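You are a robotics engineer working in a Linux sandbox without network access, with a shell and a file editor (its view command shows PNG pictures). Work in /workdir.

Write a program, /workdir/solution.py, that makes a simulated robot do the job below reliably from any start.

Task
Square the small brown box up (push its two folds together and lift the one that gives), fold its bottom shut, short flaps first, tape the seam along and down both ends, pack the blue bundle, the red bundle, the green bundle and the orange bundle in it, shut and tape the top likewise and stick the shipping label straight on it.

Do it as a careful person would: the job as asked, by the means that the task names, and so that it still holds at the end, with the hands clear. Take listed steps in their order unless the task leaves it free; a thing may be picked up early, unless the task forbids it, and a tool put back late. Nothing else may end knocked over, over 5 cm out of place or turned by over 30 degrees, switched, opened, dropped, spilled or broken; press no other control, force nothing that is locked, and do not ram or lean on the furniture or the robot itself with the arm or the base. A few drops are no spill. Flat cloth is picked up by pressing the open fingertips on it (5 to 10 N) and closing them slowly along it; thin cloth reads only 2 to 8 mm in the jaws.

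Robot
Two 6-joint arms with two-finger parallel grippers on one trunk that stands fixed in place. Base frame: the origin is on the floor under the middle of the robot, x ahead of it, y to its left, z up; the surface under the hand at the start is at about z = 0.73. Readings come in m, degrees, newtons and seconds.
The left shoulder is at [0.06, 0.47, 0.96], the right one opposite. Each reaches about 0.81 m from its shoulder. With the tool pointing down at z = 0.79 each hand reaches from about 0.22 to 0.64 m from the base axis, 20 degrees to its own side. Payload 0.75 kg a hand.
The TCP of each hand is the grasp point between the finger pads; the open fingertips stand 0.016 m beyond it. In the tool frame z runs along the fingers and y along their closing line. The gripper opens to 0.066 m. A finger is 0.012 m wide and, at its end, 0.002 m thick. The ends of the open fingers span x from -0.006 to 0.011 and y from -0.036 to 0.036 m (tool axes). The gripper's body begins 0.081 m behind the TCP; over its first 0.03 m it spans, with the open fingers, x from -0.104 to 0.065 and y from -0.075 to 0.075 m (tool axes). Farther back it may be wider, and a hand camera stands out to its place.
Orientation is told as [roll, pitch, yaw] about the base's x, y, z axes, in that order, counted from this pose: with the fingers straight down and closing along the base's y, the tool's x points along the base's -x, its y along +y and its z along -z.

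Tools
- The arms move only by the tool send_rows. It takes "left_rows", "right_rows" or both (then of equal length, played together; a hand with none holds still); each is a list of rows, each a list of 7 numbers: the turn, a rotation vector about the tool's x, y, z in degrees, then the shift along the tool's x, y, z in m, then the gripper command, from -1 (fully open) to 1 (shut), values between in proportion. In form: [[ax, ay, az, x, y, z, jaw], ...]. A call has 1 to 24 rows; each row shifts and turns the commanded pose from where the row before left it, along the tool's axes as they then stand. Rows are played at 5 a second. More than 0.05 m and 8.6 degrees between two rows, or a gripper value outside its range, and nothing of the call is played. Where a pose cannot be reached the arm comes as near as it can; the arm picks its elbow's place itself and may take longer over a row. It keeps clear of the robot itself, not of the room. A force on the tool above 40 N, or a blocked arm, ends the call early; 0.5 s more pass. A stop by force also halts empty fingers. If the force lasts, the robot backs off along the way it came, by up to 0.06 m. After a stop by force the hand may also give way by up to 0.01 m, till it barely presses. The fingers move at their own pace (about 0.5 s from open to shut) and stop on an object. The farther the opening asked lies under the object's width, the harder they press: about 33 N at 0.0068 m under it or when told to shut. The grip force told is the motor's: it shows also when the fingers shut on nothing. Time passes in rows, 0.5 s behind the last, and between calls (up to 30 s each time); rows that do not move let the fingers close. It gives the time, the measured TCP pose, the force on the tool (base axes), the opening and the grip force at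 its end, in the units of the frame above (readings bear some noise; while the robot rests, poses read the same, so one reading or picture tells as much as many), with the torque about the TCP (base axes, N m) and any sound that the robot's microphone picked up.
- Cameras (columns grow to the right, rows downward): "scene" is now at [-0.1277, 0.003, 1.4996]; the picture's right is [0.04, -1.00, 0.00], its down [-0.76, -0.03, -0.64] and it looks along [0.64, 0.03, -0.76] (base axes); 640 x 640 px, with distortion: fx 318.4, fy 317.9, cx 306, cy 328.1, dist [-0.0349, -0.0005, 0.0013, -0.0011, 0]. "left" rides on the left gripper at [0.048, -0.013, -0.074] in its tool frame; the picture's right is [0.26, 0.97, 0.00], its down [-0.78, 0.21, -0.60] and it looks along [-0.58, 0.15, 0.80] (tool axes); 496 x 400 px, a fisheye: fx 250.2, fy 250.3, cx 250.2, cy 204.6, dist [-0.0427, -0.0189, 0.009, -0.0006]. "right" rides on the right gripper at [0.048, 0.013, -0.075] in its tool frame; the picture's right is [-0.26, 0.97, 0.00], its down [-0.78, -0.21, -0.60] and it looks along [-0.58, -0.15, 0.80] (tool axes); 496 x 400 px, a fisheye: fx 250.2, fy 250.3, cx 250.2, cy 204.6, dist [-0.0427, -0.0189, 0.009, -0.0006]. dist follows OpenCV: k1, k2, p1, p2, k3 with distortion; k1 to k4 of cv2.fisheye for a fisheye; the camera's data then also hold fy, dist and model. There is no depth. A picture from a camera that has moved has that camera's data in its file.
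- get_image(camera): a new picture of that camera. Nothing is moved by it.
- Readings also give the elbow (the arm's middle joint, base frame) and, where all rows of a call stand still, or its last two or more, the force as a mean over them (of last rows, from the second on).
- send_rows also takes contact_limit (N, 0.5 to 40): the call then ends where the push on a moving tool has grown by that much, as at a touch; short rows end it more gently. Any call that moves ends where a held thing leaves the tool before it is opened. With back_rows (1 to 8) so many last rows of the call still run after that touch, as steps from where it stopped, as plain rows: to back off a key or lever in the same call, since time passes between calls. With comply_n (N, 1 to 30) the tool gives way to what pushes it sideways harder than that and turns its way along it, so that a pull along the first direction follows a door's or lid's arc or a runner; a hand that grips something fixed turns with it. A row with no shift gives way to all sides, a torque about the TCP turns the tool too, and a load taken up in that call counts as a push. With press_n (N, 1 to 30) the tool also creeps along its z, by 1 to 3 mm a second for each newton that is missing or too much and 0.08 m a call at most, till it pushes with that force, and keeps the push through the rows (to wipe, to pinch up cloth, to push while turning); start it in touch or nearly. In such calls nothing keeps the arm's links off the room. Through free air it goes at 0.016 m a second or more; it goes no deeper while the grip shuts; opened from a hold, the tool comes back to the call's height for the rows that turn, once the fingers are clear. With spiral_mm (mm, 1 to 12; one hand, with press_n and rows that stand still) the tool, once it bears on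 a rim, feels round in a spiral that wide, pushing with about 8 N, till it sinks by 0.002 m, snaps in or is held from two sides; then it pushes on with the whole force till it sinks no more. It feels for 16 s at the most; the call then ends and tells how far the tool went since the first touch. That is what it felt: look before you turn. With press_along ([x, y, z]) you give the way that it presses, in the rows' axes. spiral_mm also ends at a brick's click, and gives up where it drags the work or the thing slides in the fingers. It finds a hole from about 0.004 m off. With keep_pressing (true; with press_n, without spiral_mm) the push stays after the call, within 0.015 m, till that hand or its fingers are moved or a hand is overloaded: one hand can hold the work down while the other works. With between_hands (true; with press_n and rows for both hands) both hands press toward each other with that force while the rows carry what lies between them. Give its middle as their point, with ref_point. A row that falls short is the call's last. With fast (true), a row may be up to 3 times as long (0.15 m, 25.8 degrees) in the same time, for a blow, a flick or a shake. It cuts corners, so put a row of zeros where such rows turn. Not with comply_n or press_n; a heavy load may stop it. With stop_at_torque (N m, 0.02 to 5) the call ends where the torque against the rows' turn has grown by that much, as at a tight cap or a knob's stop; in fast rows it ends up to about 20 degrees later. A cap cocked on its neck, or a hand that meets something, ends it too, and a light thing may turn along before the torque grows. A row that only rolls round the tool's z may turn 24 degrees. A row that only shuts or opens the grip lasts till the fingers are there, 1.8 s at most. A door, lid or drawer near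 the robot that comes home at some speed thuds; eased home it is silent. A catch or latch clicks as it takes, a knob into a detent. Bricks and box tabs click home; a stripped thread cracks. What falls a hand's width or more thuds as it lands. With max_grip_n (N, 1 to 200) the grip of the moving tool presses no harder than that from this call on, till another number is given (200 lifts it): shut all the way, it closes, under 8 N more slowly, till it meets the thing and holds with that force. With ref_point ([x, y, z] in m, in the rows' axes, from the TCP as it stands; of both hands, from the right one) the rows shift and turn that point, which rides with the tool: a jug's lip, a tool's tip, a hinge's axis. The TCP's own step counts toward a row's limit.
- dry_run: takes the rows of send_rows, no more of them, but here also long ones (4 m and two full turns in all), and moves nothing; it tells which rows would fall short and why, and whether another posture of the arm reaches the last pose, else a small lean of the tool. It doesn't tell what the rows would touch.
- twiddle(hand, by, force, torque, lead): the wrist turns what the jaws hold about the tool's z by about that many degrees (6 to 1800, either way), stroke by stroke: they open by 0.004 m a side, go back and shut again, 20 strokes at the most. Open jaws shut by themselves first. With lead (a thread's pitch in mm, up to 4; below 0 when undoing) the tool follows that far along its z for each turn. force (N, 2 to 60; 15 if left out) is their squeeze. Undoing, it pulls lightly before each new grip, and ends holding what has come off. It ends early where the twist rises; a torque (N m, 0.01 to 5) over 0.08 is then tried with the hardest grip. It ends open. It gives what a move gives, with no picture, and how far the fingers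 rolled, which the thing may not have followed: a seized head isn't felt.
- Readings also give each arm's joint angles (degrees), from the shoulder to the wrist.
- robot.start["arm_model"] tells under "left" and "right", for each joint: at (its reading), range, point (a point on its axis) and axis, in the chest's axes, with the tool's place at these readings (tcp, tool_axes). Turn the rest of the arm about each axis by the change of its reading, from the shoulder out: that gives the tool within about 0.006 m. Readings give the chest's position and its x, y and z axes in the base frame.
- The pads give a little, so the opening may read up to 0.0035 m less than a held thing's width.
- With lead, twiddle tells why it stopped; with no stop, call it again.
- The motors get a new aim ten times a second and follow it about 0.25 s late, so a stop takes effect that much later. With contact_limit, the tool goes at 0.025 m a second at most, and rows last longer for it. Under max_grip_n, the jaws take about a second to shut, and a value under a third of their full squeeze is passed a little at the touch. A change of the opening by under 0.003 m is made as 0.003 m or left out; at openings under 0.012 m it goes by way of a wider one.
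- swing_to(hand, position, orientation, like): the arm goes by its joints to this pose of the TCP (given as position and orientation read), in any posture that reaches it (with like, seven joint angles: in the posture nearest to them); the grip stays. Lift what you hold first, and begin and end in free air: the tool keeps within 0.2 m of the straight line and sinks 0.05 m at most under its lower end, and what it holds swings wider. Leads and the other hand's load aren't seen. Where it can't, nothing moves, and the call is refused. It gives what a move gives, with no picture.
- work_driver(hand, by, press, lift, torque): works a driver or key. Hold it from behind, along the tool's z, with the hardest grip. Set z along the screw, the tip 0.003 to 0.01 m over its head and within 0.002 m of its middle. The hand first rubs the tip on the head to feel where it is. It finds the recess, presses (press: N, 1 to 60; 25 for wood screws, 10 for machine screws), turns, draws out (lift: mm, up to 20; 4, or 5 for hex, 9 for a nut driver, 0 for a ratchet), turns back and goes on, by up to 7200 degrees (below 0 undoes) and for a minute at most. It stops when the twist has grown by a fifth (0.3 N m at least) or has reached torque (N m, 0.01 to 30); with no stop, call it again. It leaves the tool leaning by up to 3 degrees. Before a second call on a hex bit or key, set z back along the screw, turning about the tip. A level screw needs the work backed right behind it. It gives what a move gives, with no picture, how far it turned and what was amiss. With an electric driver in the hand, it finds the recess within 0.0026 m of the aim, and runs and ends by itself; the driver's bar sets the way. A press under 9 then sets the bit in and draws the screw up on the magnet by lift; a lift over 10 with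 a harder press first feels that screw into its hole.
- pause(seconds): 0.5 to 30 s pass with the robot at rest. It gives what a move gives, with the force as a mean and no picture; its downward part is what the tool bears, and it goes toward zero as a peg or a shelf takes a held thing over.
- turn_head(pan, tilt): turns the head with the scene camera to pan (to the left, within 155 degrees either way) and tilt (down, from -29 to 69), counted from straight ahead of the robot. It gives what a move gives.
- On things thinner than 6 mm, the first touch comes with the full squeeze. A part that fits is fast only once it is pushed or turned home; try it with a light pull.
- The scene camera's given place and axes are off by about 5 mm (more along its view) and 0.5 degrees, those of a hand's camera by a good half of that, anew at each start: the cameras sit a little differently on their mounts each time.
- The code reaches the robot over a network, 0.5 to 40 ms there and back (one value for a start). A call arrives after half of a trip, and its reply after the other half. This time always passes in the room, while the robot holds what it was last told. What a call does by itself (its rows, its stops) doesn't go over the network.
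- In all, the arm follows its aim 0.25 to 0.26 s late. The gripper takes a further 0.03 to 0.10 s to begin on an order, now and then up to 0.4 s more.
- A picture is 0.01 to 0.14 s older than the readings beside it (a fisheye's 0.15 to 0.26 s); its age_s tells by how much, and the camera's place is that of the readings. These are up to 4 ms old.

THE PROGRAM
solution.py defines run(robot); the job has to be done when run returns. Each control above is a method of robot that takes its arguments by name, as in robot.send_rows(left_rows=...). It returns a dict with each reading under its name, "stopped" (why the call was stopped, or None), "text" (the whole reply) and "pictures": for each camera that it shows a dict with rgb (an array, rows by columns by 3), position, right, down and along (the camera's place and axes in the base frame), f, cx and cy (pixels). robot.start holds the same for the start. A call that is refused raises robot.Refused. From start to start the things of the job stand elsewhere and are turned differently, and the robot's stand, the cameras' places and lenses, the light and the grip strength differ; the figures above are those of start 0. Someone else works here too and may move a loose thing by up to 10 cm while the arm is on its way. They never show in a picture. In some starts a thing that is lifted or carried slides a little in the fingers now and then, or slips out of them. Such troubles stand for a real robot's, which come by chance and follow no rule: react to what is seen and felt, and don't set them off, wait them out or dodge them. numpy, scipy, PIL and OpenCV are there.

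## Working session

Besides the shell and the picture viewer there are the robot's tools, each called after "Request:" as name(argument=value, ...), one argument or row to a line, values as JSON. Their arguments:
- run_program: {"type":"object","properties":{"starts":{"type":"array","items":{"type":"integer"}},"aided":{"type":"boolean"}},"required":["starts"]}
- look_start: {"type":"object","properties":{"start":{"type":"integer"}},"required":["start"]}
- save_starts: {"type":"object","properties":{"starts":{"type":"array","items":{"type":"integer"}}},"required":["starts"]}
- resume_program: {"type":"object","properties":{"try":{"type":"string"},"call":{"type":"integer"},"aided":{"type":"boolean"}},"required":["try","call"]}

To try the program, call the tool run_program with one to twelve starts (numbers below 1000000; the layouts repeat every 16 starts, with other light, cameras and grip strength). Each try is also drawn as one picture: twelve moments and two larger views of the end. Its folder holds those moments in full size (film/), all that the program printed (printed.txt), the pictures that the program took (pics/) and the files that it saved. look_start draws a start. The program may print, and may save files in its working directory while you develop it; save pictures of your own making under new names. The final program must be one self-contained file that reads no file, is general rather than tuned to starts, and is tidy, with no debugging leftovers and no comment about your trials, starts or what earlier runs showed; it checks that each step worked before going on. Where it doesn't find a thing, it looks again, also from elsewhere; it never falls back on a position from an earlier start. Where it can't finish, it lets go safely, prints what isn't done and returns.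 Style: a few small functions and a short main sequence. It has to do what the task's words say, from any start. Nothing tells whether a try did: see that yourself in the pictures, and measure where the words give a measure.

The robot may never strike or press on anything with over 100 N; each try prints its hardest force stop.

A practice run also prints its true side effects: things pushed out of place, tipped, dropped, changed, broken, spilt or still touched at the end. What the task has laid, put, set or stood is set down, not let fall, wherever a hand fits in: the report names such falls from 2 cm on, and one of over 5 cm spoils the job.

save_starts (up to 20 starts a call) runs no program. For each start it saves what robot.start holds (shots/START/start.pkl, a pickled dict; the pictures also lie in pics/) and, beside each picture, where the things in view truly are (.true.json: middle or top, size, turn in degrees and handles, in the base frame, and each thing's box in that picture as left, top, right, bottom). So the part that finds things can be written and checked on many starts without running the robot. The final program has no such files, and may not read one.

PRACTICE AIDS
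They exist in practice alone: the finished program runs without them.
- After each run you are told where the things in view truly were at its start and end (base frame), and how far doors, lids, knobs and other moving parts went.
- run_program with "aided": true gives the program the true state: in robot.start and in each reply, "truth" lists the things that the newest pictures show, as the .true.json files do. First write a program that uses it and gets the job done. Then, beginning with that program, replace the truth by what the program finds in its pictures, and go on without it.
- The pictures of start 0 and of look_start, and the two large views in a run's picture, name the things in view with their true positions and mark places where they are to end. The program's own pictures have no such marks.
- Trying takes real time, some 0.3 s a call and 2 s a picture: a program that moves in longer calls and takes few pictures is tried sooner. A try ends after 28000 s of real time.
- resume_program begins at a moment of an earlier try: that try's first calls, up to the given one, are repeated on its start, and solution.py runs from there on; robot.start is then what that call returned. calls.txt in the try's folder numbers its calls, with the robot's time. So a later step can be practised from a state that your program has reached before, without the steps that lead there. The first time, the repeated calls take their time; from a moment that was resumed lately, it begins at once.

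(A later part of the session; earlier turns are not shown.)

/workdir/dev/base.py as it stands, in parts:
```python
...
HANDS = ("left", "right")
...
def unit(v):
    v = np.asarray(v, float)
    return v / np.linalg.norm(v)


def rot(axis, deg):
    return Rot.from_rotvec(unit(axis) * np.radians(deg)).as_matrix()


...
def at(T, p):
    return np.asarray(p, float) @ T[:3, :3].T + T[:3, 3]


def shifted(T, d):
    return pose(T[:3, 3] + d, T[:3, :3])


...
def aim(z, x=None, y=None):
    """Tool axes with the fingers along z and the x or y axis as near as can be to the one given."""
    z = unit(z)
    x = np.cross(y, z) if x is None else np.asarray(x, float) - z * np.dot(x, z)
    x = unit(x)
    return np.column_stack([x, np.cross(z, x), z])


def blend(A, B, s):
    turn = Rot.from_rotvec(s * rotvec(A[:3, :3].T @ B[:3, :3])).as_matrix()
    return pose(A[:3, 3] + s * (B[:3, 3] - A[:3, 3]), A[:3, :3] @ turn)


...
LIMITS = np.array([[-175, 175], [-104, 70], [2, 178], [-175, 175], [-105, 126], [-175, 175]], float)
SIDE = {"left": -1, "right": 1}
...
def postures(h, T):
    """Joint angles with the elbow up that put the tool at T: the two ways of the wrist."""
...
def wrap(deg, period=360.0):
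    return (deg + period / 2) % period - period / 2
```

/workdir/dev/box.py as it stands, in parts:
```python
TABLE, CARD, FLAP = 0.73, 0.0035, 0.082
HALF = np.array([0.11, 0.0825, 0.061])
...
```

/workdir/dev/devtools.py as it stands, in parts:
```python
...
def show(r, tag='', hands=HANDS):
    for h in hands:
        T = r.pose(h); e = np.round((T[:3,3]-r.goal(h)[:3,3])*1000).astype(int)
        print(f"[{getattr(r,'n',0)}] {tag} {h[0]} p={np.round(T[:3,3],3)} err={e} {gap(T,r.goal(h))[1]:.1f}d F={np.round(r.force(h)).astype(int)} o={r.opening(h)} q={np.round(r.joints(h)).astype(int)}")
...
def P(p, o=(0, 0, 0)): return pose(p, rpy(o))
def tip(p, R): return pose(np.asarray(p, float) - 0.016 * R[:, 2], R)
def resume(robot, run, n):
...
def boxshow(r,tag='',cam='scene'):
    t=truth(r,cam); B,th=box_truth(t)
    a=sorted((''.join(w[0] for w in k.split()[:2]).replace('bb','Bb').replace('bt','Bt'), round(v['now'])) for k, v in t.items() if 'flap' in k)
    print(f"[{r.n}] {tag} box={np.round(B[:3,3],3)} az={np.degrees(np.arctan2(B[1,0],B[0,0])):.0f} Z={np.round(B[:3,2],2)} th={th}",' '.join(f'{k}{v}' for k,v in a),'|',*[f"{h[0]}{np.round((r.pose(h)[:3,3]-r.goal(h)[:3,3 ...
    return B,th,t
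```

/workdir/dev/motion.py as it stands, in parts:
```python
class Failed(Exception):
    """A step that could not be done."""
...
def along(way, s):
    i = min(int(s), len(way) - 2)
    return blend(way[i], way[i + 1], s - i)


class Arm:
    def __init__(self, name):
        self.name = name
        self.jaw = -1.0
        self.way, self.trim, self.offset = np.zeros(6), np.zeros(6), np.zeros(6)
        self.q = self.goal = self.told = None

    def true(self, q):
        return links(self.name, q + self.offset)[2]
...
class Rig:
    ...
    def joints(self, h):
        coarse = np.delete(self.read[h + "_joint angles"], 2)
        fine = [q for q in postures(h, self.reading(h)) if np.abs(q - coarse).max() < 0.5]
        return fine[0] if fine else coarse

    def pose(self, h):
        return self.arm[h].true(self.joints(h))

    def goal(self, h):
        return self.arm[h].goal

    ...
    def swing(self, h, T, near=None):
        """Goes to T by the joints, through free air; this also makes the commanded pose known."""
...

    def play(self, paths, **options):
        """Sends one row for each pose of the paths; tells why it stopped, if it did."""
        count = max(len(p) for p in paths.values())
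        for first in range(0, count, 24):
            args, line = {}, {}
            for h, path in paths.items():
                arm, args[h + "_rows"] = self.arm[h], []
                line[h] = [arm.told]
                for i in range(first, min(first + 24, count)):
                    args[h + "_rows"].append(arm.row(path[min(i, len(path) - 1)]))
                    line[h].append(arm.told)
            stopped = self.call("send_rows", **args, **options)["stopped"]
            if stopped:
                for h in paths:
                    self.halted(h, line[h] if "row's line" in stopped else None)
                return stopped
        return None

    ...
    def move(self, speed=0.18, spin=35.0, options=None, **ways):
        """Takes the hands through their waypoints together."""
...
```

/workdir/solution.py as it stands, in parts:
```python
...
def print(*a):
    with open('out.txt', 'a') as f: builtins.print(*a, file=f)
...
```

```bash
cd /workdir; cat dev/box.py dev/devtools.py dev/e12.py dev/cam.py; cat dev/build.sh dev/see.sh dev/last.sh
```

```text
TABLE, CARD, FLAP = 0.73, 0.0035, 0.082
HALF = np.array([0.11, 0.0825, 0.061])
SHORT, LONG = 0, 1


def flap_point(kind, side, end, angle, out, along_hinge=0.0, lift=CARD / 2):
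    """A point of a flap's outer face in the box's frame, this far out from its hinge."""
    a, n = np.radians(angle), side * np.eye(3)[kind]
    hinge = n * (HALF[kind] + CARD / 2) + end * Z * (0.061 if kind == LONG else 0.057) + along_hinge * np.eye(3)[1 - kind]
    return hinge + out * (end * Z * np.cos(a) - n * np.sin(a)) + lift * (n * np.cos(a) + end * Z * np.sin(a))


def tip(p, R):
    return pose(np.asarray(p, float) - 0.016 * R[:, 2], R)

import pickle, os, time, sys, builtins, glob
np.set_printoptions(precision=4, suppress=True, linewidth=200)
def print(*a):
    with open('out.txt', 'a') as f: builtins.print(*a, file=f)
_call, _play = Rig.call, Rig.play
def _dump(self):
    e = getattr(self, '_entry', None)
    if e is None: return
    e['arm'] = {h: dict(self.arm[h].__dict__) for h in HANDS}
    e['mem'] = pickle.dumps(getattr(self, 'mem', None))
    with open('log.pkl', 'ab') as f: pickle.dump(e, f)
    self._entry = None
def _logged(self, name, **args):
    reply = _call(self, name, **args)
    self.n = getattr(self, 'n', 0) + 1
    e = dict(n=self.n, name=name, args=args, read={k: v for k, v in self.read.items() if k not in ('pictures', 'arm_model')})
    if name == 'get_image': e['pic'] = reply['pictures'][args['camera']]; e['camera'] = args['camera']
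    self._entry = e
    if reply['stopped']: print('   STOP', self.n, reply['stopped'][:95])
    if 'sound' in reply.get('text', '') or 'heard' in reply.get('text', ''): print('   SOUND', self.n, [l for l in reply['text'].split('\n') if 'sound' in l or 'heard' in l])
    if not (reply['stopped'] and name == 'send_rows'): _dump(self)
    return reply
def _played(self, *a, **k):
    out = _play(self, *a, **k); _dump(self); return out
Rig.call, Rig.play = _logged, _played
def show(r, tag='', hands=HANDS):
    for h in hands:
        T = r.pose(h); e = np.round((T[:3,3]-r.goal(h)[:3,3])*1000).astype(int)
        print(f"[{getattr(r,'n',0)}] {tag} {h[0]} p={np.round(T[:3,3],3)} err={e} {gap(T,r.goal(h))[1]:.1f}d F={np.round(r.force(h)).astype(int)} o={r.opening(h)} q={np.round(r.joints(h)).astype(int)}")
def truth(r, look='scene'):
    if look: r.picture(look)
    return {t['name'].replace('small brown box ', ''): t for t in r.read.get('truth', [])}
def brief(t):
    a = sorted((''.join(w[0] for w in k.split()[:2]).replace('bb','Bb').replace('bt','Bt').replace('bw','Bw'), round(v['now'])) for k, v in t.items() if 'now' in v)
    print('   truth', ' '.join(f'{k}{v}' for k, v in a), [(v['centre'], v['yaw'], v.get('tilt')) for k, v in t.items() if k == 'small brown box'])
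def P(p, o=(0, 0, 0)): return pose(p, rpy(o))
def tip(p, R): return pose(np.asarray(p, float) - 0.016 * R[:, 2], R)
def resume(robot, run, n):
    r = Rig(robot)
    f = open(glob.glob(f'/workdir/runs/{run}*/log.pkl')[0], 'rb')
    while True:
        e = pickle.load(f)
        with open('log.pkl', 'ab') as g: pickle.dump({k: v for k, v in e.items() if k != 'pic'}, g)
        if e['n'] == n: break
    for h in HANDS: r.arm[h].__dict__.update(e['arm'][h])
    r.n, r.mem = n, pickle.loads(e['mem'])
    r.read = {**e['read'], **robot.start}
    return r
def begin(robot):
    r = Rig(robot)
    for h in HANDS: r.swing(h, P([0.33, -0.33 * SIDE[h], 1.05]))
    return r
def lean(h, a, b=0):
    s = SIDE[h]; return rot(Y, b) @ aim([0, s*np.sin(np.radians(a)), -np.cos(np.radians(a))], x=[0, -s, 0])
def camera_at(h, c, target, up=Z):
    s=SIDE[h]
    C=pose([0.048,0.013*s,-0.0745], Rot.from_matrix(np.array([[-0.26*s,0.97,0],[-0.78,-0.21*s,-0.6],[-0.58,-0.15*s,0.8]]).T).as_matrix())
    a=unit(np.array(target)-c); W=aim(a,y=up)
    return pose(c,W)@inv(C)
def best_camera(r,h,c,target):
    a=unit(np.array(target)-c); u0=unit(np.cross(a,[0.3,0.2,0.9])); best=None
    for k in range(0,360,10):
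        T=camera_at(h,np.array(c),target,rot(a,k)@u0)
        for q in postures(h,T):
            m=np.minimum(q-LIMITS[:,0],LIMITS[:,1]-q).min()
            cost=np.abs(q-r.joints(h)).sum()+(1000 if m<8 else 0)
            if best is None or cost<best[0]: best=(cost,T,q)
    return best
def peek(r,h,c,target):
    b=best_camera(r,h,c,target)
    if b is None or b[0]>1000: print('no view',c); return {}
    try: r.swing(h,b[1],b[2])
    except r.robot.Refused as e: print('refused',str(e)[:100]); return {}
    r.settle(h); r.call('pause',seconds=0.5); return truth(r,h)
ROLLER=np.array([0.140,-0.050,0])
def gun_lying(t):
    g=t['red tape gun']; return pose(g['centre'],rot(Z,g['yaw'])@rot(Y,g['tilt']))
def gun_held(r,t,sign=-1):
    g=t['red tape gun']; T=r.pose('right'); y=sign*T[:3,1]; d=np.array(g['centre'])-g['handles'][0]
    x=unit(d-y*(d@y)); return inv(T)@pose(g['centre'],np.column_stack([x,y,np.cross(x,y)]))
def gun_at(p,t,tilt):
    "gun pose with the roller axis at p, travelling along t, leaning by tilt towards t"
    t=unit(t); k=np.cross(Z,t); R=rot(k,tilt)@np.column_stack([-Z,-t,k])
    return pose(np.array(p)-R@ROLLER,R)
def gunshow(r,tag='',cam='scene'):
    t=truth(r,cam)
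    if 'red tape gun' not in t: print(tag,'no gun'); return t
    G=r.pose('right')@gun_held(r,t); g=t['red tape gun']
    e=np.round((r.pose('right')[:3,3]-r.goal('right')[:3,3])*1000).astype(int)
    print(f"[{r.n}] {tag} roller={np.round(at(G,ROLLER),3)} nose={np.round(G[:3,0],2)} err={e} F={np.round(r.force('right')).astype(int)} o={r.opening('right')}", [ (k,v['centre'],v.get('size')) for k,v in t.items() if 'tape' in k and 'gun' not in k or 'strip' in k])
    return t
def box_truth(t):
    th=t['left wall']['now'] if 'left wall' in t else t['right wall']['now'] if 'right wall' in t else 180-t['back wall']['now']
    c,s=np.cos(np.radians(th)),np.sin(np.radians(th)); d=np.array([-c,s,0]); o=np.array([s,c,0])
    W={'front':np.array([0,-.08425,0]),'back':np.array([-.165*c,-.0825+.165*s+.00175,0]),'left':np.array([.11,-.0825,0])+.0825*d+.00175*o,'right':np.array([-.11,-.0825,0])+.0825*d-.00175*o}
    A=[];Q=[]
    for k,v in t.items():
        w=k.split()
        if k=='small brown box': A.append(W['front']); Q.append(v['centre'])
        elif w[0] in W and w[-1]=='wall': A.append(W[w[0]]); Q.append(v['centre'])
        elif w[0] in W and w[-1]=='flap': A.append(W[w[0]]+Z*(1 if w[1]=='top' else -1)*(.061 if w[0] in ('front','back') else .057)); Q.append(v['pivot'])
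    A,Q=np.array(A),np.array(Q); R=Rot.align_vectors(Q-Q.mean(0),A-A.mean(0))[0].as_matrix()
    return pose(Q.mean(0)+R@([-.0825*c,0,0]-A.mean(0)),R),th
def boxshow(r,tag='',cam='scene'):
    t=truth(r,cam); B,th=box_truth(t)
    a=sorted((''.join(w[0] for w in k.split()[:2]).replace('bb','Bb').replace('bt','Bt'), round(v['now'])) for k, v in t.items() if 'flap' in k)
    print(f"[{r.n}] {tag} box={np.round(B[:3,3],3)} az={np.degrees(np.arctan2(B[1,0],B[0,0])):.0f} Z={np.round(B[:3,2],2)} th={th}",' '.join(f'{k}{v}' for k,v in a),'|',*[f"{h[0]}{np.round((r.pose(h)[:3,3]-r.goal(h)[:3,3])*1000).astype(int)}" for h in HANDS])
    return B,th,t
def squeeze(B,s,depth,c,cone=40,spot=(0,0,0)):
    n=s*B[:3,0]; c=B[:3,:3]@unit(c)
    R=aim(-n*np.cos(np.radians(cone))-c*np.sin(np.radians(cone)),x=-c)
    return tip(at(B,spot)+n*(HALF[0]+CARD-depth),R)
def run(robot):
    r = resume(robot,'015',138)
    B,th,t=boxshow(r)
    c=[0,1,-1]
    for h in HANDS: r.arm[h].jaw=-1
    both=lambda B,d,dz=0: {h:shifted(squeeze(B,-SIDE[h],d,c),[0,0,dz]) for h in HANDS}
    r.move(right=shifted(r.goal('right'),[0,-0.12,0.03]))
    r.move(**both(B,-0.04,0.12)); r.move(**both(B,-0.03)); boxshow(r,'near')
    r.move(speed=0.04,**both(B,0.014)); boxshow(r,'squeezed')
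    E=pose([0.38,-0.05,0.873],rot(Z,45)@np.column_stack([Y,X,-Z]))
    M=pose([0.40,-0.02,0.92],np.column_stack([Y,X,-Z]))
    way=[shifted(B,[-0.01,0,0.03]),shifted(blend(B,M,0.5),[0,0,0.05]),M]
    def carry(way,**k):
        dense=[along([r.mem['B']]+way,s) for s in np.linspace(0,len(way),8*len(way)+1)[1:]]
        r.move(**{h:[squeeze(T,-SIDE[h],0.014,c) for T in dense] for h in HANDS},**k); r.mem['B']=way[-1]
    r.mem={'B':B}
    carry(way[:2],speed=0.1); boxshow(r,'half'); carry(way[2:],speed=0.1); boxshow(r,'up')
    c=[0,1,-1]
    E=pose([0.38,-0.03,0.873],rot(Z,25)@np.column_stack([Y,X,-Z]))
    carry([shifted(E,[0,0,0.02])],speed=0.1); carry([E],speed=0.04); boxshow(r,'down')
    r.move(speed=0.05,**both(E,-0.03)); boxshow(r,'free')


class View:
    """A picture with its camera."""

    def __init__(self, shot, place=None):
        self.rgb = shot["rgb"]
        self.fisheye = shot["model"] == "fisheye"
        self.K = np.array([[shot["f"], 0, shot["cx"]], [0, shot["fy"], shot["cy"]], [0, 0, 1]])
        self.dist = np.array(shot["dist"], float)
        axes = Rot.from_matrix(np.column_stack([shot["right"], shot["down"], shot["along"]])).as_matrix()
        self.T = pose(shot["position"], axes) if place is None else place

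    def pixels(self, points, T=None):
        c = at(inv(self.T if T is None else T), points)
        k = self.dist
        if self.fisheye:
            r = np.hypot(c[..., 0], c[..., 1]) + 1e-12
            t = np.minimum(np.arctan2(r, c[..., 2]), 1.45)
            s = t * (1 + k[0] * t ** 2 + k[1] * t ** 4 + k[2] * t ** 6 + k[3] * t ** 8) / r
            x, y = c[..., 0] * s, c[..., 1] * s
        else:
            depth = np.maximum(c[..., 2], 0.5 * np.hypot(c[..., 0], c[..., 1]))
            u, v = c[..., 0] / depth, c[..., 1] / depth
            r = u * u + v * v
            s = 1 + k[0] * r + k[1] * r * r + k[4] * r ** 3
            x = u * s + 2 * k[2] * u * v + k[3] * (r + 2 * u * u)
            y = v * s + k[2] * (r + 2 * v * v) + 2 * k[3] * u * v
        return np.stack([x * self.K[0, 0] + self.K[0, 2], y * self.K[1, 1] + self.K[1, 2]], -1)

    def rays(self, pixels):
        undistort = cv2.fisheye.undistortPoints if self.fisheye else cv2.undistortPoints
        flat = undistort(np.asarray(pixels, float).reshape(-1, 1, 2), self.K, self.dist).reshape(-1, 2)
        d = np.column_stack([flat, np.ones(len(flat))]) @ self.T[:3, :3].T
        return d / np.linalg.norm(d, axis=1, keepdims=True)

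    def on_plane(self, pixels, point, normal=Z):
        d, o = self.rays(pixels), self.T[:3, 3]
        return o + d * (np.dot(np.asarray(point) - o, normal) / (d @ normal))[:, None]
#!/bin/bash
# usage: build.sh part1 part2 ... (names in dev/)
cd /workdir/dev; cat $(for p in "$@"; do echo $p.py; done) > ../solution.py; python3 -m py_compile ../solution.py
#!/bin/bash
# see.sh [run] : print out.txt and montage of logged pictures
cd /workdir; D=${1:-$(dev/last.sh)}; cut -c1-200 $D/out.txt; python3 dev/see.py $(basename $D) "${@:2}"
#!/bin/bash
ls -d /workdir/runs/* | tail -1
```

View /workdir/start0/pics/000_scene.png

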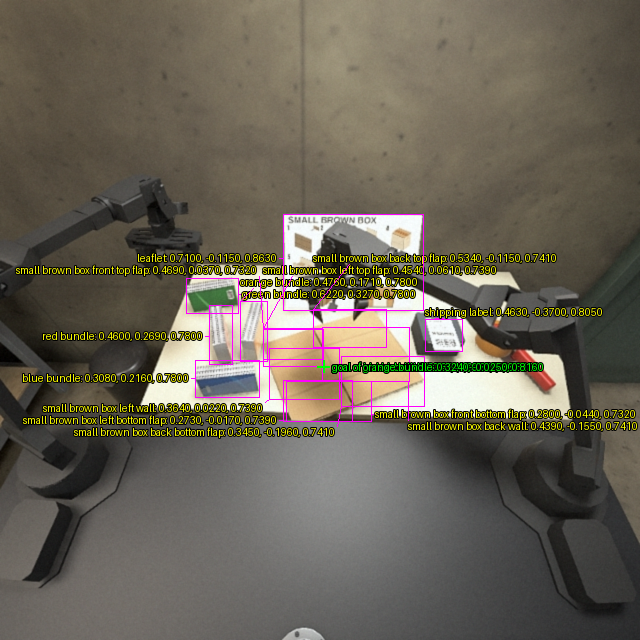

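```bash
cd /workdir; cat dev/fake.py dev/see.py dev/crop.py dev/e7.py dev/e10.py dev/e11.py; dev/build.sh base motion box devtools e12; python3 dev/fake.py 015 138
```

```text
# kinematic dry run of solution.py: python3 dev/fake.py [run n | start]
import sys, os, pickle, glob, runpy, copy, numpy as np
os.makedirs('/tmp/fake',exist_ok=True); os.chdir('/tmp/fake')
for f in ('out.txt','log.pkl'):
    if os.path.exists(f): os.remove(f)
G=runpy.run_path('/workdir/solution.py')
class Fake:
    class Refused(Exception): pass
    def __init__(s):
        if len(sys.argv)>2:
            f=open(glob.glob(f'/workdir/runs/{sys.argv[1]}*/log.pkl')[0],'rb'); s.pics={}
            while True:
                e=pickle.load(f)
                if 'pic' in e: s.pics[e['camera']]=e['pic']
                if e['n']==int(sys.argv[2]): break
            s.start=dict(e['read']); s.T={h:e['arm'][h]['told'] for h in G['HANDS']}
            s.pics={**pickle.load(open('/workdir/shots/1/start.pkl','rb'))['pictures'],**s.pics}
        else:
            import json
            s.start=pickle.load(open(f'/workdir/shots/{sys.argv[1]}/start.pkl','rb')); s.pics=s.start['pictures']
            d=json.load(open(glob.glob(f'/workdir/shots/{sys.argv[1]}/pics/*scene.true.json')[0])); s.start['truth']=d if isinstance(d,list) else d['things']
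            s.T={h:G['pose'](s.start[h+'_position'],G['rpy'](s.start[h+'_orientation'])) for h in G['HANDS']}
        s.r=dict(s.start); s.t=0; s.calls=0
    def out(s):
        s.calls+=1
        for h,T in s.T.items():
            s.r[h+'_position']=T[:3,3].tolist(); s.r[h+'_orientation']=G['angles'](T[:3,:3]).tolist()
        return {**s.r,'stopped':None,'text':'','pictures':s.pics}
    def joints(s,h,near):
        P=G['postures'](h,s.T[h])
        if not P: print('UNREACHABLE',s.calls,h,s.T[h][:3,3]); return
        q=min(P,key=lambda q:np.abs(q-near).sum()); L=G['LIMITS']
        if (q<L[:,0]).any() or (q>L[:,1]).any(): print('LIMIT',s.calls,h,np.round(q))
        s.r[h+'_joint angles']=np.insert(q,2,0).tolist(); return q
    def send_rows(s,**a):
        for h in s.T:
            for row in a.get(h+'_rows',[]):
                if np.linalg.norm(row[:3])>8.6 and not (abs(row[0])+abs(row[1])<1e-6) or np.linalg.norm(row[3:6])>0.05: print('LONG ROW',s.calls,h,np.round(row,3))
                s.T[h]=s.T[h]@G['pose'](row[3:6],G['Rot'].from_rotvec(np.radians(row[:3])).as_matrix())
                q0=np.delete(s.r[h+'_joint angles'],2); q=s.joints(h,q0)
                if q is not None and np.abs(q-q0).max()>25: print('JUMP',s.calls,h,np.round(q0),np.round(q))
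                s.r[h+'_opening']=0.033*(1-row[6])
        s.t+=0.5+0.2*max(len(a.get(h+'_rows',[])) for h in s.T)
        return s.out()
    def swing_to(s,hand,position,orientation,like):
        s.T[hand]=G['pose'](position,G['rpy'](orientation)); s.joints(hand,np.delete(like,2)); s.t+=2; return s.out()
    def get_image(s,camera): return s.out()
    def pause(s,seconds): s.t+=seconds; return s.out()
    def turn_head(s,pan,tilt): return s.out()
f=Fake(); G['run'](f); print('dry ok: calls',f.calls,'time',round(f.t))
exec(open('/workdir/dev/off.py').read())
import sys, argparse
a=argparse.ArgumentParser(); a.add_argument('run'); a.add_argument('-n',default=None); a.add_argument('-c',type=int,default=4); a.add_argument('-s',type=float,default=0.8); a.add_argument('-l',type=int,default=12); a.add_argument('-k',default=None); a.add_argument('-z',type=float,default=1.6)
a=a.parse_args()
L=[e for e in load(a.run) if 'pic' in e and (a.k is None or e['camera'] in a.k)]
if a.n: L=[e for e in L if e['n'] in eval(a.n)]
ims=[]
for e in L[-a.l:]:
    v=View(e['pic'])
    if e['camera']=='scene':
        c=v.pixels(np.array([.42,-.03,.86])); s=a.z
        im=cv2.warpAffine(v.rgb,np.array([[s,0,248-s*c[0]],[0,s,200-s*c[1]]]),(496,400),flags=cv2.INTER_CUBIC)
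    else: im=np.ascontiguousarray(v.rgb[::-1,::-1])
    cv2.putText(im,f"{e['n']}{e['camera'][0]}",(3,16),0,0.6,(0,255,0),2); ims.append(im)
if ims: sheet(ims,a.c,scale=a.s)
# crop.py run "n,n,n" x y z halfwidth_m [cols] : zoom on a world point in logged pictures
exec(open('/workdir/dev/off.py').read())
import sys
L={e['n']:e for e in load(sys.argv[1]) if 'pic' in e}
p=np.array(eval(sys.argv[3])); hw=float(sys.argv[4]); ims=[]; S=int(sys.argv[6]) if len(sys.argv)>6 else 400
ns=[n for n in L if L[n]['camera']==sys.argv[2]] if sys.argv[2] in ('scene','left','right') else eval('['+sys.argv[2]+']')
for n in ns:
    v=View(L[n]['pic']); o=v.T[:3,3]; a=unit(p-o); R=aim(a,y=-Z); d=np.linalg.norm(p-o)
    g=np.linspace(-hw,hw,S); P=o+(a*d+g[None,:,None]*R[:,0]+g[:,None,None]*R[:,1])
    px=v.pixels(P).astype(np.float32); im=cv2.remap(v.rgb,px[...,0],px[...,1],cv2.INTER_CUBIC)
    cv2.putText(im,f"{n}{L[n]['camera'][0]}",(3,16),0,0.6,(0,255,0),2); ims.append(im)
sheet(ims,int(sys.argv[5]) if len(sys.argv)>5 else 4)
def hook(h, p, a=14, half=0.033):
    s=SIDE[h]; R=rpy([s*a,0,0])
    return pose(np.array(p)-R@np.array([0.003,-s*half,0.016]),R)
def walls(t): return t['left wall']['now'] if 'left wall' in t else 180-t['back wall']['now']
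def run(robot):
    r = resume(robot,'014',105)
    x=0.425; yl=0.120; yr=-0.265; zl=0.7316; zr=0.7404
    def go(th,push,roll,half=0.033,rr=14,dz=0,left=True):
        c,s=np.cos(np.radians(th)),np.sin(np.radians(th))
        r.arm['left'].jaw=1-2*half/0.033
        r.move(left=hook('left',[x-0.6*push,yl-push,zl-0.004],roll,half) if left else r.goal('left'), right=hook('right',[x-0.5*push,yr+push+0.165*(1-c),zr+0.165*s-dz],rr),speed=0.04)
        t=truth(r); print(th,walls(t)); brief(t); show(r)
    go(64,0.008,36,0); go(72,0.006,42,0); go(80,0.005,42,0,dz=0.010); go(82,0.003,42,0,dz=0.021); r.picture('right')
    r.move(left=shifted(r.goal('left'),[0,0.02,0.0]),speed=0.05); brief(truth(r))
    r.move(left=[shifted(r.goal('left'),[0,0.0,0.12]),P([.35,.33,1.0])]); brief(truth(r))
    for th in [90,100,110,120,130,110,90]: go(th,0.0,0,0,dz=0.021,left=False)
    r.move(right=shifted(r.goal('right'),[0,0,0.008]),speed=0.05); brief(truth(r))
    r.move(right=shifted(r.goal('right'),[0,0,0.04]),speed=0.05); brief(truth(r))
    r.call('pause',seconds=10); brief(truth(r))
def run(robot):
    r = begin(robot)
    r.move(right=P([0.40,-0.50,0.95])); r.settle('right'); G=gun_lying(truth(r,'right'))
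    T=G@pose([-.046,-.017,-.004],rot(Y,-42)@rot(Z,180)@DOWN)
    r.swing('right',shifted(T,[0,0,0.07]),np.array([0,20,140,160,40,0])); r.move(right=T,speed=0.06); r.settle('right'); r.picture('right')
    r.grip('right',1); show(r,'',['right'])
    r.move(right=shifted(T,[0,0,0.07]),speed=0.05); r.call('pause',seconds=1); t=truth(r,'right'); print(t['red tape gun']); show(r,'',['right'])
    H=gun_held(r,t); print(H); r.mem={'H':H}
    r.move(right=shifted(T,[0.06,0,0.28])); show(r,'',['right'])
    W=gun_at([0.54,-0.17,0.85],-X,0)@inv(H)
    r.swing('right',W,np.array([30,0,90,0,60,0])); show(r,'',['right']); t=truth(r); H2=gun_held(r,t); print(H2, gap(H,H2))
def run(robot):
    r = resume(robot,'021',15)
    H=gun_held(r,truth(r))
    r.move(left=best_camera(r,'left',[0.36,0.22,0.90],[0.42,-0.05,0.74])[1])
    def go(p,z,t,tilt=0,look=True):
        r.move(right=gun_at([p[0],p[1],z+0.743+0.0115],t,tilt)@inv(H),speed=0.05,spin=30)
        if look: gunshow(r); r.picture('left')
    for a,b,t,tilt,d in [((.44,.05),(.37,.05),-X,0,0.012),((.38,-.1),(.45,-.1),-X,0,0.012),((.45,-.15),(.39,-.15),-X,-28,0.012),((.32,-.22),(.32,-.14),Y,0,0.012),((.42,-.33),(.35,-.33),-X,0,0.024)]:
        a,b=np.array(a),np.array(b)
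        go(a,0.03,t,tilt,0); go(a,-d,t,tilt,0); r.call('pause',seconds=1); go(b,-d,t,tilt); go(b+0.2*(b-a),0.045,t,tilt)
LIMIT 3 left [  33.    7.  124.  116.   21. -176.]
LIMIT 3 left [  33.    7.  124.  116.   21. -177.]
LIMIT 3 left [  33.    7.  124.  116.   21. -177.]
LIMIT 3 left [  32.    7.  124.  117.   21. -177.]
LIMIT 3 left [  32.    7.  124.  117.   21. -177.]
LIMIT 3 left [  32.    7.  124.  117.   22. -177.]
LIMIT 3 left [  32.    7.  124.  117.   22. -178.]
LIMIT 3 left [  32.    7.  124.  117.   22. -178.]
LIMIT 3 left [  32.    7.  124.  117.   22. -178.]
LIMIT 3 left [  32.    7.  124.  117.   22. -178.]
LIMIT 3 left [  32.    7.  124.  117.   22. -178.]
LIMIT 3 left [  32.    8.  124.  117.   22. -179.]
LIMIT 3 left [  32.    8.  124.  117.   22. -179.]
LIMIT 3 left [  32.    8.  124.  117.   23. -179.]
LIMIT 3 left [  32.    8.  124.  117.   23. -179.]
LIMIT 3 left [  32.    8.  124.  117.   23. -179.]
LIMIT 3 left [  32.    8.  124.  117.   23. -180.]
LIMIT 3 left [  32.    8.  124.  117.   23. -180.]
LIMIT 3 left [  32.    8.  124.  117.   23. -180.]
LIMIT 3 left [  32.    8.  124.  117.   23. -180.]
LIMIT 3 left [ 32.   8. 124. 117.  24. 180.]
JUMP 3 left [  32.    8.  124.  117.   23. -180.] [ 32.   8. 124. 117.  24. 180.]
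LIMIT 3 left [ 32.   8. 124. 117.  24. 180.]
LIMIT 3 left [ 32.   8. 124. 117.  24. 179.]
LIMIT 3 left [ 32.   8. 124. 117.  24. 179.]
LIMIT 3 right [  27.    5.  128.  111.   26. -175.]
LIMIT 3 right [  27.    5.  128.  111.   26. -175.]
LIMIT 3 right [  27.    5.  128.  112.   26. -176.]
LIMIT 3 right [  27.    5.  128.  112.   26. -176.]
LIMIT 3 right [  27.    5.  128.  112.   27. -176.]
LIMIT 3 right [  27.    5.  128.  112.   27. -176.]
LIMIT 3 right [  27.    5.  128.  112.   27. -177.]
LIMIT 3 right [  27.    5.  128.  112.   27. -177.]
LIMIT 3 right [  27.    5.  128.  112.   27. -177.]
LIMIT 3 right [  27.    6.  128.  112.   27. -177.]
LIMIT 3 right [  27.    6.  128.  112.   27. -178.]
LIMIT 3 right [  27.    6.  128.  112.   27. -178.]
LIMIT 3 right [  27.    6.  128.  112.   28. -178.]
LIMIT 3 right [  27.    6.  128.  112.   28. -178.]
LIMIT 3 right [  27.    6.  128.  112.   28. -179.]
LIMIT 3 right [  27.    6.  128.  112.   28. -179.]
LIMIT 3 right [  27.    6.  128.  112.   28. -179.]
LIMIT 3 right [  27.    6.  128.  112.   28. -179.]
LIMIT 4 left [ 32.   8. 123. 117.  24. 179.]
LIMIT 4 left [ 32.   9. 123. 117.  24. 179.]
LIMIT 4 left [ 32.   9. 123. 117.  24. 179.]
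LIMIT 4 left [ 32.   9. 123. 117.  25. 178.]
LIMIT 4 left [ 32.   9. 123. 117.  25. 178.]
LIMIT 4 left [ 32.   9. 123. 117.  25. 178.]
LIMIT 4 right [  26.    6.  128.  112.   28. -180.]
LIMIT 4 right [  26.    6.  128.  113.   29. -180.]
LIMIT 4 right [ 26.   6. 128. 113.  29. 180.]
JUMP 4 right [  26.    6.  128.  113.   29. -180.] [ 26.   6. 128. 113.  29. 180.]
LIMIT 4 right [ 26.   6. 128. 113.  29. 180.]
LIMIT 4 right [  26.    6.  128.  113.   29. -180.]
JUMP 4 right [ 26.   6. 128. 113.  29. 180.] [  26.    6.  128.  113.   29. -180.]
LIMIT 4 right [ 26.   6. 128. 113.  29. 180.]
JUMP 4 right [  26.    6.  128.  113.   29. -180.] [ 26.   6. 128. 113.  29. 180.]
LIMIT 9 left [ 38.  23. 116. 124.  27. 176.]
LIMIT 9 left [  38.   23.  115.  120.   27. -180.]
JUMP 9 left [ 38.  23. 116. 124.  27. 176.] [  38.   23.  115.  120.   27. -180.]
LIMIT 9 left [  38.   23.  115.  119.   27. -178.]
LIMIT 9 left [  38.   23.  115.  119.   27. -178.]
LIMIT 9 left [  37.   22.  115.  118.   27. -177.]
LIMIT 9 left [  37.   22.  115.  118.   27. -177.]
LIMIT 9 left [  37.   22.  115.  117.   27. -176.]
LIMIT 9 left [  37.   22.  115.  116.   27. -175.]
LIMIT 9 right [ 33.  19. 121. 119.  31. 178.]
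LIMIT 9 right [ 33.  19. 121. 118.  31. 178.]
LIMIT 9 right [ 32.  19. 121. 118.  31. 179.]
LIMIT 9 right [ 32.  19. 121. 117.  31. 180.]
LIMIT 9 right [ 32.  19. 121. 117.  31. 180.]
LIMIT 9 right [  32.   19.  121.  116.   31. -179.]
JUMP 9 right [ 32.  19. 121. 117.  31. 180.] [  32.   19.  121.  116.   31. -179.]
LIMIT 9 right [  32.   19.  121.  116.   31. -179.]
LIMIT 9 right [  32.   19.  121.  115.   31. -178.]
LIMIT 9 right [  32.   19.  121.  115.   30. -177.]
LIMIT 9 right [  32.   19.  121.  114.   30. -177.]
LIMIT 9 right [  32.   18.  121.  114.   30. -176.]
LIMIT 9 right [  32.   18.  120.  113.   30. -176.]
dry ok: calls 19 time 31
```

```bash
cd /workdir; python3 - <<'E'
import re
s=open('dev/motion.py').read()
s=s.replace('''    def play(self, paths''','''    def enter(self, h, way):
        """Swings to the first pose of a way, in the posture that can follow all of it."""
        room, q = branch(h, way, self.joints(h))
        if room < 0:
            raise Failed(f"the {h} arm cannot follow its way")
        return self.swing(h, way[0], q)

    def play(self, paths''')
s=s.replace('''class Arm:''','''def branch(h, way, near=None):
    """The degrees left to the joints' limits along a way, and the posture to begin it in."""
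    path = [along(way, s) for s in np.linspace(0, len(way) - 1, 6 * len(way) - 5)] if len(way) > 1 else way
    found = [postures(h, T) for T in path]
    if not all(found):
        return -99.0, None
    ranked = []
    for first in found[0]:
        qs = [first]
        for options in found[1:]:
            qs.append(min((qs[-1] + wrap(q - qs[-1]) for q in options), key=lambda q: np.abs(q - qs[-1]).sum()))
        room = np.minimum(qs - LIMITS[:, 0], LIMITS[:, 1] - qs).min()
        ranked.append((min(room, 12) - (0 if near is None else np.abs(first - near).sum() / 500), room, first))
    return max(ranked, key=lambda b: b[0])[1:]


class Arm:''')
open('dev/motion.py','w').write(s)
E
cat > dev/e12.py <<'E'
def squeeze(B,s,depth,c,cone=40,spot=(0,0,0)):
    n=s*B[:3,0]; c=B[:3,:3]@unit(c)
    R=aim(-n*np.cos(np.radians(cone))-c*np.sin(np.radians(cone)),x=-c)
    return tip(at(B,spot)+n*(HALF[0]+CARD-depth),R)
def run(robot):
    r = resume(robot,'015',138)
    B,th,t=boxshow(r)
    c=[0,1,-1]
    for h in HANDS: r.arm[h].jaw=-1
    both=lambda B,d,dz=0: {h:shifted(squeeze(B,-SIDE[h],d,c),[0,0,dz]) for h in HANDS}
    M=pose([0.40,-0.02,0.92],np.column_stack([Y,X,-Z]))
    E=pose([0.38,-0.03,0.873],rot(Z,25)@np.column_stack([Y,X,-Z]))
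    way=[shifted(B,[-0.01,0,0.03]),shifted(blend(B,M,0.5),[0,0,0.05]),M]
    r.move(right=shifted(r.goal('right'),[0,-0.12,0.03]))
    r.move(**{h:P([0.33, -0.33 * SIDE[h], 1.05]) for h in HANDS})
    for h in HANDS:
        r.enter(h,[both(B,-0.1,0.15)[h]]+[both(T,0.014)[h] for T in [B]+way+[E]]); show(r,'',[h])
    r.move(**both(B,-0.03)); boxshow(r,'near')
    r.move(speed=0.04,**both(B,0.014)); boxshow(r,'squeezed')
    def carry(way,**k):
        dense=[along([r.mem['B']]+way,s) for s in np.linspace(0,len(way),8*len(way)+1)[1:]]
        r.move(**{h:[squeeze(T,-SIDE[h],0.014,c) for T in dense] for h in HANDS},**k); r.mem['B']=way[-1]
    r.mem={'B':B}
    carry(way[:2],speed=0.1); boxshow(r,'half'); carry(way[2:],speed=0.1); boxshow(r,'up')
    carry([shifted(E,[0,0,0.02])],speed=0.1); carry([E],speed=0.04); boxshow(r,'down')
    r.move(speed=0.05,**both(E,-0.03)); boxshow(r,'free')
E
dev/build.sh base motion box devtools e12; python3 dev/fake.py 015 138 | tail; cat /tmp/fake/out.txt
```

```text
[139]  box=[ 0.441 -0.022  0.816] az=89 Z=[ 1.   -0.01  0.  ] th=76.9 Bb0 Bt0 fb0 lb0 lt0 rb0 rt0 | l[ 5 -2  5] r[0 3 6]
[142]  l p=[0.437 0.205 0.977] err=[1 1 3] 0.6d F=[ 1 -1 -1] o=0.066 q=[ 21   3 126 -80 -35   5]Traceback (most recent call last):
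  File "/workdir/dev/fake.py", line 50, in <module>
    f=Fake(); G['run'](f); print('dry ok: calls',f.calls,'time',round(f.t))
              ~~~~~~~~^^^
  File "/workdir/solution.py", line 434, in run
    r.enter(h,[both(B,-0.1,0.15)[h]]+[both(T,0.014)[h] for T in [B]+way+[E]]); show(r,'',[h])
    ~~~~~~~^^^^^^^^^^^^^^^^^^^^^^^^^^^^^^^^^^^^^^^^^^^^^^^^^^^^^^^^^^^^^^^^^^
  File "/workdir/solution.py", line 233, in enter
    raise Failed(f"the {h} arm cannot follow its way")
<run_path>.Failed: the right arm cannot follow its way
```

```bash
cd /workdir; cat > /tmp/a.py <<'E'
import runpy,os,numpy as np
os.chdir('/tmp/fake'); globals().update(runpy.run_path('/workdir/solution.py'))
import builtins; print=builtins.print
B=pose([0.441,-0.022,0.816],np.column_stack([Y,Z,X]))
M=pose([0.40,-0.02,0.92],np.column_stack([Y,X,-Z]))
for yaw in (0,25):
 E=pose([0.38,-0.03,0.873],rot(Z,yaw)@np.column_stack([Y,X,-Z]))
 way=[B,shifted(B,[-0.01,0,0.03]),shifted(blend(B,M,0.5),[0,0,0.05]),M,E]
 for cone in (40,):
  for h in HANDS:
    for T in way: print(yaw,cone,h,[np.round(q) for q in postures(h,squeeze(T,-SIDE[h],0.014,[0,1,-1],cone))])
E
python3 /tmp/a.py
```

```text
0 40 left [array([ 39.,  34., 117., 148.,  37., 144.]), array([ 39.,  34., 117., -32., -37., -36.])]
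0 40 left [array([ 40.,  28., 120., 147.,  33., 147.]), array([ 40.,  28., 120., -33., -33., -33.])]
0 40 left [array([ 32.,  22.,  99.,  63.,  47., -99.]), array([  32.,   22.,   99., -117.,  -47.,   81.])]
0 40 left [array([ 27.,  37.,  81.,  64.,  80., -65.]), array([  27.,   37.,   81., -116.,  -80.,  115.])]
0 40 left [array([ 29.,  40.,  87.,  67.,  75., -72.]), array([  29.,   40.,   87., -113.,  -75.,  108.])]
0 40 right [array([ 33.,  31., 123., 143.,  41., 144.]), array([ 33.,  31., 123., -37., -41., -36.])]
0 40 right [array([ 34.,  25., 126., 141.,  38., 147.]), array([ 34.,  25., 126., -39., -38., -33.])]
0 40 right [array([  27.,   19.,  105.,   63.,   50., -104.]), array([  27.,   19.,  105., -117.,  -50.,   76.])]
0 40 right [array([ 23.,  34.,  87.,  63.,  82., -69.]), array([  23.,   34.,   87., -117.,  -82.,  111.])]
0 40 right [array([ 23.,  36.,  94.,  64.,  78., -77.]), array([  23.,   36.,   94., -116.,  -78.,  103.])]
25 40 left [array([ 39.,  34., 117., 148.,  37., 144.]), array([ 39.,  34., 117., -32., -37., -36.])]
25 40 left [array([ 40.,  28., 120., 147.,  33., 147.]), array([ 40.,  28., 120., -33., -33., -33.])]
25 40 left [array([ 32.,  22.,  99.,  63.,  47., -99.]), array([  32.,   22.,   99., -117.,  -47.,   81.])]
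25 40 left [array([ 27.,  37.,  81.,  64.,  80., -65.]), array([  27.,   37.,   81., -116.,  -80.,  115.])]
25 40 left [array([ 36.,  25., 116.,  95.,  50., -83.]), array([ 36.,  25., 116., -85., -50.,  97.])]
25 40 right [array([ 33.,  31., 123., 143.,  41., 144.]), array([ 33.,  31., 123., -37., -41., -36.])]
25 40 right [array([ 34.,  25., 126., 141.,  38., 147.]), array([ 34.,  25., 126., -39., -38., -33.])]
25 40 right [array([  27.,   19.,  105.,   63.,   50., -104.]), array([  27.,   19.,  105., -117.,  -50.,   76.])]
25 40 right [array([ 23.,  34.,  87.,  63.,  82., -69.]), array([  23.,   34.,   87., -117.,  -82.,  111.])]
25 40 right [array([ 25.,  59.,  49.,  53., 107., -68.]), array([  25.,   59.,   49., -127., -107.,  112.])]
```

```bash
cd /workdir; sed -i 's/E=pose(\[0.38,-0.03,0.873\],rot(Z,25)/E=pose([0.38,-0.03,0.873],rot(Z,0)/' dev/e12.py; dev/build.sh base motion box devtools e12; python3 dev/fake.py 015 138 | tail
```

```text
dry ok: calls 18 time 18
```

Request:
resume_program(
  try="015_start15",
  call=138,
  aided=true,
)

```text
start 15: the program ran to its end; ended at 129 s after 18 calls; force stops 0; side effects: ship left is still touched; picture: runs/025_start15/film.png
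truly, at the start (base frame, m): small brown box middle [0.446, 0.022, 0.732], turned -90.0 degrees; blue bundle middle [0.291, 0.351, 0.78], turned -101.0 degrees; small brown box inside top [0.391, 0.022, 0.816], turned -90.0 degrees; red bundle middle [0.411, 0.281, 0.78], turned -86.0 degrees; green bundle middle [0.484, 0.33, 0.78], turned -79.0 degrees; orange bundle middle [0.586, 0.354, 0.78], turned 112.0 degrees; shipping label middle [0.521, -0.34, 0.805], turned -90.0 degrees; small brown box left bottom flap middle [0.347, 0.05, 0.739], turned to 0.0 degrees (shut 90.0, open 0.0); small brown box front bottom flap middle [0.343, 0.022, 0.732], turned to 0.0 degrees (shut 90.0, open 0.0); small brown box left wall middle [0.446, 0.05, 0.739], turned to 2.0 degrees (shut 90.0, open 0.0); small brown box back bottom flap middle [0.343, -0.142, 0.741], turned to 0.0 degrees (shut 90.0, open 0.0); small brown box back wall middle [0.446, -0.142, 0.741], turned to 178.0 degrees (shut 90.0, open 0.0); small brown box left top flap middle [0.545, 0.05, 0.739], turned to 0.0 degrees (shut 90.0, open 0.0); small brown box front top flap middle [0.549, 0.022, 0.732], turned to 0.0 degrees (shut 90.0, open 0.0); small brown box back top flap middle [0.549, -0.142, 0.741], turned to 0.0 degrees (shut 90.0, open 0.0); leaflet middle [0.735, -0.06, 0.863], turned -90.0 degrees
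truly, at the end (base frame, m): small brown box middle [0.429, 0.129, 0.732], turned -100.0 degrees; blue bundle middle [0.291, 0.351, 0.78], turned -101.0 degrees; small brown box inside top [0.376, 0.138, 0.816], turned -100.0 degrees; red bundle middle [0.401, 0.338, 0.78], turned -85.0 degrees; green bundle middle [0.484, 0.33, 0.78], turned -79.0 degrees; orange bundle middle [0.586, 0.354, 0.78], turned 112.0 degrees; shipping label middle [0.521, -0.34, 0.805], turned -90.0 degrees; small brown box left wall middle [0.438, 0.176, 0.788], turned to 39.9 degrees (shut 90.0, open 0.0); small brown box back wall middle [0.408, 0.004, 0.842], turned to 140.1 degrees (shut 90.0, open 0.0); small brown box left bottom flap middle [0.34, 0.193, 0.788], turned to 0.0 degrees (shut 90.0, open 0.0); small brown box back bottom flap middle [0.307, 0.021, 0.841], turned to 0.8 degrees (shut 90.0, open 0.0); small brown box front bottom flap middle [0.328, 0.146, 0.732], turned to 0.3 degrees (shut 90.0, open 0.0); small brown box left top flap middle [0.535, 0.16, 0.788], turned to 0.0 degrees (shut 90.0, open 0.0); small brown box right wall middle [0.4, -0.043, 0.785], turned to 39.9 degrees (shut 90.0, open 0.0); small brown box back top flap middle [0.509, -0.013, 0.841], turned to 0.1 degrees (shut 90.0, open 0.0); small brown box right top flap middle [0.498, -0.06, 0.785], turned to -0.0 degrees (shut 90.0, open 0.0)
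truly, parts that move: small brown box left bottom flap turns from 90 (shut) to 0 (open) degrees: 0 at the start, 0 to 0 on the way, 0 at the end; small brown box front bottom flap turns from 90 (shut) to 0 (open) degrees: 0 at the start, 0 to 0.3 on the way, 0.3 at the end; small brown box left wall turns from 90 (shut) to 0 (open) degrees: 2 at the start, 2 to 79.6 on the way, 39.9 at the end; small brown box back bottom flap turns from 90 (shut) to 0 (open) degrees: 0 at the start, 0 to 0.8 on the way, 0.8 at the end; small brown box back wall turns from 90 (shut) to 0 (open) degrees: 178 at the start, 100.4 to 178 on the way, 140.1 at the end; small brown box left top flap turns from 90 (shut) to 0 (open) degrees: 0 at the start, 0 to 0 on the way, 0 at the end; small brown box front top flap turns from 90 (shut) to 0 (open) degrees: 0 at the start, 0 to 0 on the way, 0 at the end; small brown box back top flap turns from 90 (shut) to 0 (open) degrees: 0 at the start, 0 to 0.1 on the way, 0.1 at the end
```

```bash
cd /workdir; tail -5 runs/015_start15/calls.txt | cut -c1-150; wc -l runs/015_start15/calls.txt; head -3 runs/015_start15/calls.txt | cut -c1-200; tail -22 runs/025_start15/calls.txt | cut -c1-120; dev/see.sh; tail -5 runs/015_start15/out.txt
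```

```text
134 94.6 s get_image
135 96.1 s send_rows
136 96.1 s get_image
137 106.7 s pause
138 106.7 s get_image
138 runs/015_start15/calls.txt
1 1.1 s swing_to
2 3.2 s swing_to
3 5.3 s send_rows
135 96.1 s send_rows
136 96.1 s get_image
137 106.7 s pause
138 106.7 s get_image
139 106.7 s get_image
140 108.2 s send_rows
141 109.9 s send_rows
142 113.1 s swing_to
143 116.4 s swing_to
144 118.1 s send_rows
145 118.1 s get_image
146 119.9 s send_rows
147 119.9 s get_image
148 122.9 s send_rows
149 122.9 s get_image
150 125.0 s send_rows
151 125.0 s get_image
152 125.9 s send_rows
153 127.0 s send_rows
154 127.1 s get_image
155 128.6 s send_rows
156 128.6 s get_image
[139]  box=[ 0.441 -0.022  0.816] az=89 Z=[ 1.   -0.01  0.  ] th=76.9 Bb0 Bt0 fb0 lb0 lt0 rb0 rt0 | l[ 5 -2  4] r[0 2 7]
[142]  l p=[0.436 0.203 0.973] err=[ 0 -1  0] 0.6d F=[ 0 -1  1] o=0.066 q=[ 21   3 126 -80 -34   5]
[143]  r p=[ 0.432 -0.247  0.974] err=[0 1 0] 0.5d F=[1 2 2] o=0.066 q=[ 14   0 131 -83 -39   4]
[145] near box=[ 0.441 -0.022  0.816] az=89 Z=[ 1.   -0.01  0.  ] th=76.9 Bb0 Bt0 fb0 lb0 lt0 rb0 rt0 | l[0 1 1] r[0 0 1]
[147] squeezed box=[ 0.454 -0.022  0.818] az=95 Z=[ 1.    0.09 -0.  ] th=79.6 Bb1 Bt0 fb0 lb0 lt0 rb0 rt0 | l[ 9 14 -2] r[  9 -14  -3]
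[149] half box=[0.433 0.016 0.816] az=85 Z=[ 1.   -0.08  0.  ] th=69.5 Bb1 Bt0 lb0 lt0 rb0 rt0 | l[-1  1  0] r[-1  0 -1]
[151] up box=[0.427 0.02  0.816] az=85 Z=[ 1.   -0.09  0.  ] th=66.7 Bb1 Bt0 lb0 lt0 rb0 rt0 | l[0 2 1] r[ 2 -1  2]
[154] down box=[0.419 0.04  0.816] az=81 Z=[ 0.99 -0.15  0.  ] th=38.7 Bb1 Bt0 fb0 lb0 rb0 rt0 | l[-1  0  0] r[ 3 -2  1]
[156] free box=[0.419 0.067 0.816] az=80 Z=[ 0.99 -0.17 -0.  ] th=39.9 Bb1 Bt0 fb0 lb0 lt0 rt0 | l[ 0 -2  1] r[0 0 1]
[132]  l p=[0.354 0.328 1.003] err=[ 4 -2  3] 0.3d F=[ 2 -1 -2] o=0.0 q=[ 26  -5 107   0  78  26]
[132]  r p=[ 0.423 -0.062  0.923] err=[-5 10 16] 2.3d F=[5 7 8] o=0.0657 q=[45 33 69 11 67 40]
   truth Bb0 Bt0 Bw86 fb0 lb0 lt0 lw94 rb0 rt0 rw94 [([0.442, -0.003, 0.732], -90.0, 0)]
   truth Bb0 Bt0 Bw103 fb0 lb0 lt0 lw77 rb0 rt0 rw77 [([0.442, -0.003, 0.732], -90.0, 0)]
   truth Bb0 Bt0 Bw103 fb0 lb0 lt0 lw77 rb0 rt0 rw77 [([0.442, -0.003, 0.732], -90.0, 0)]
```

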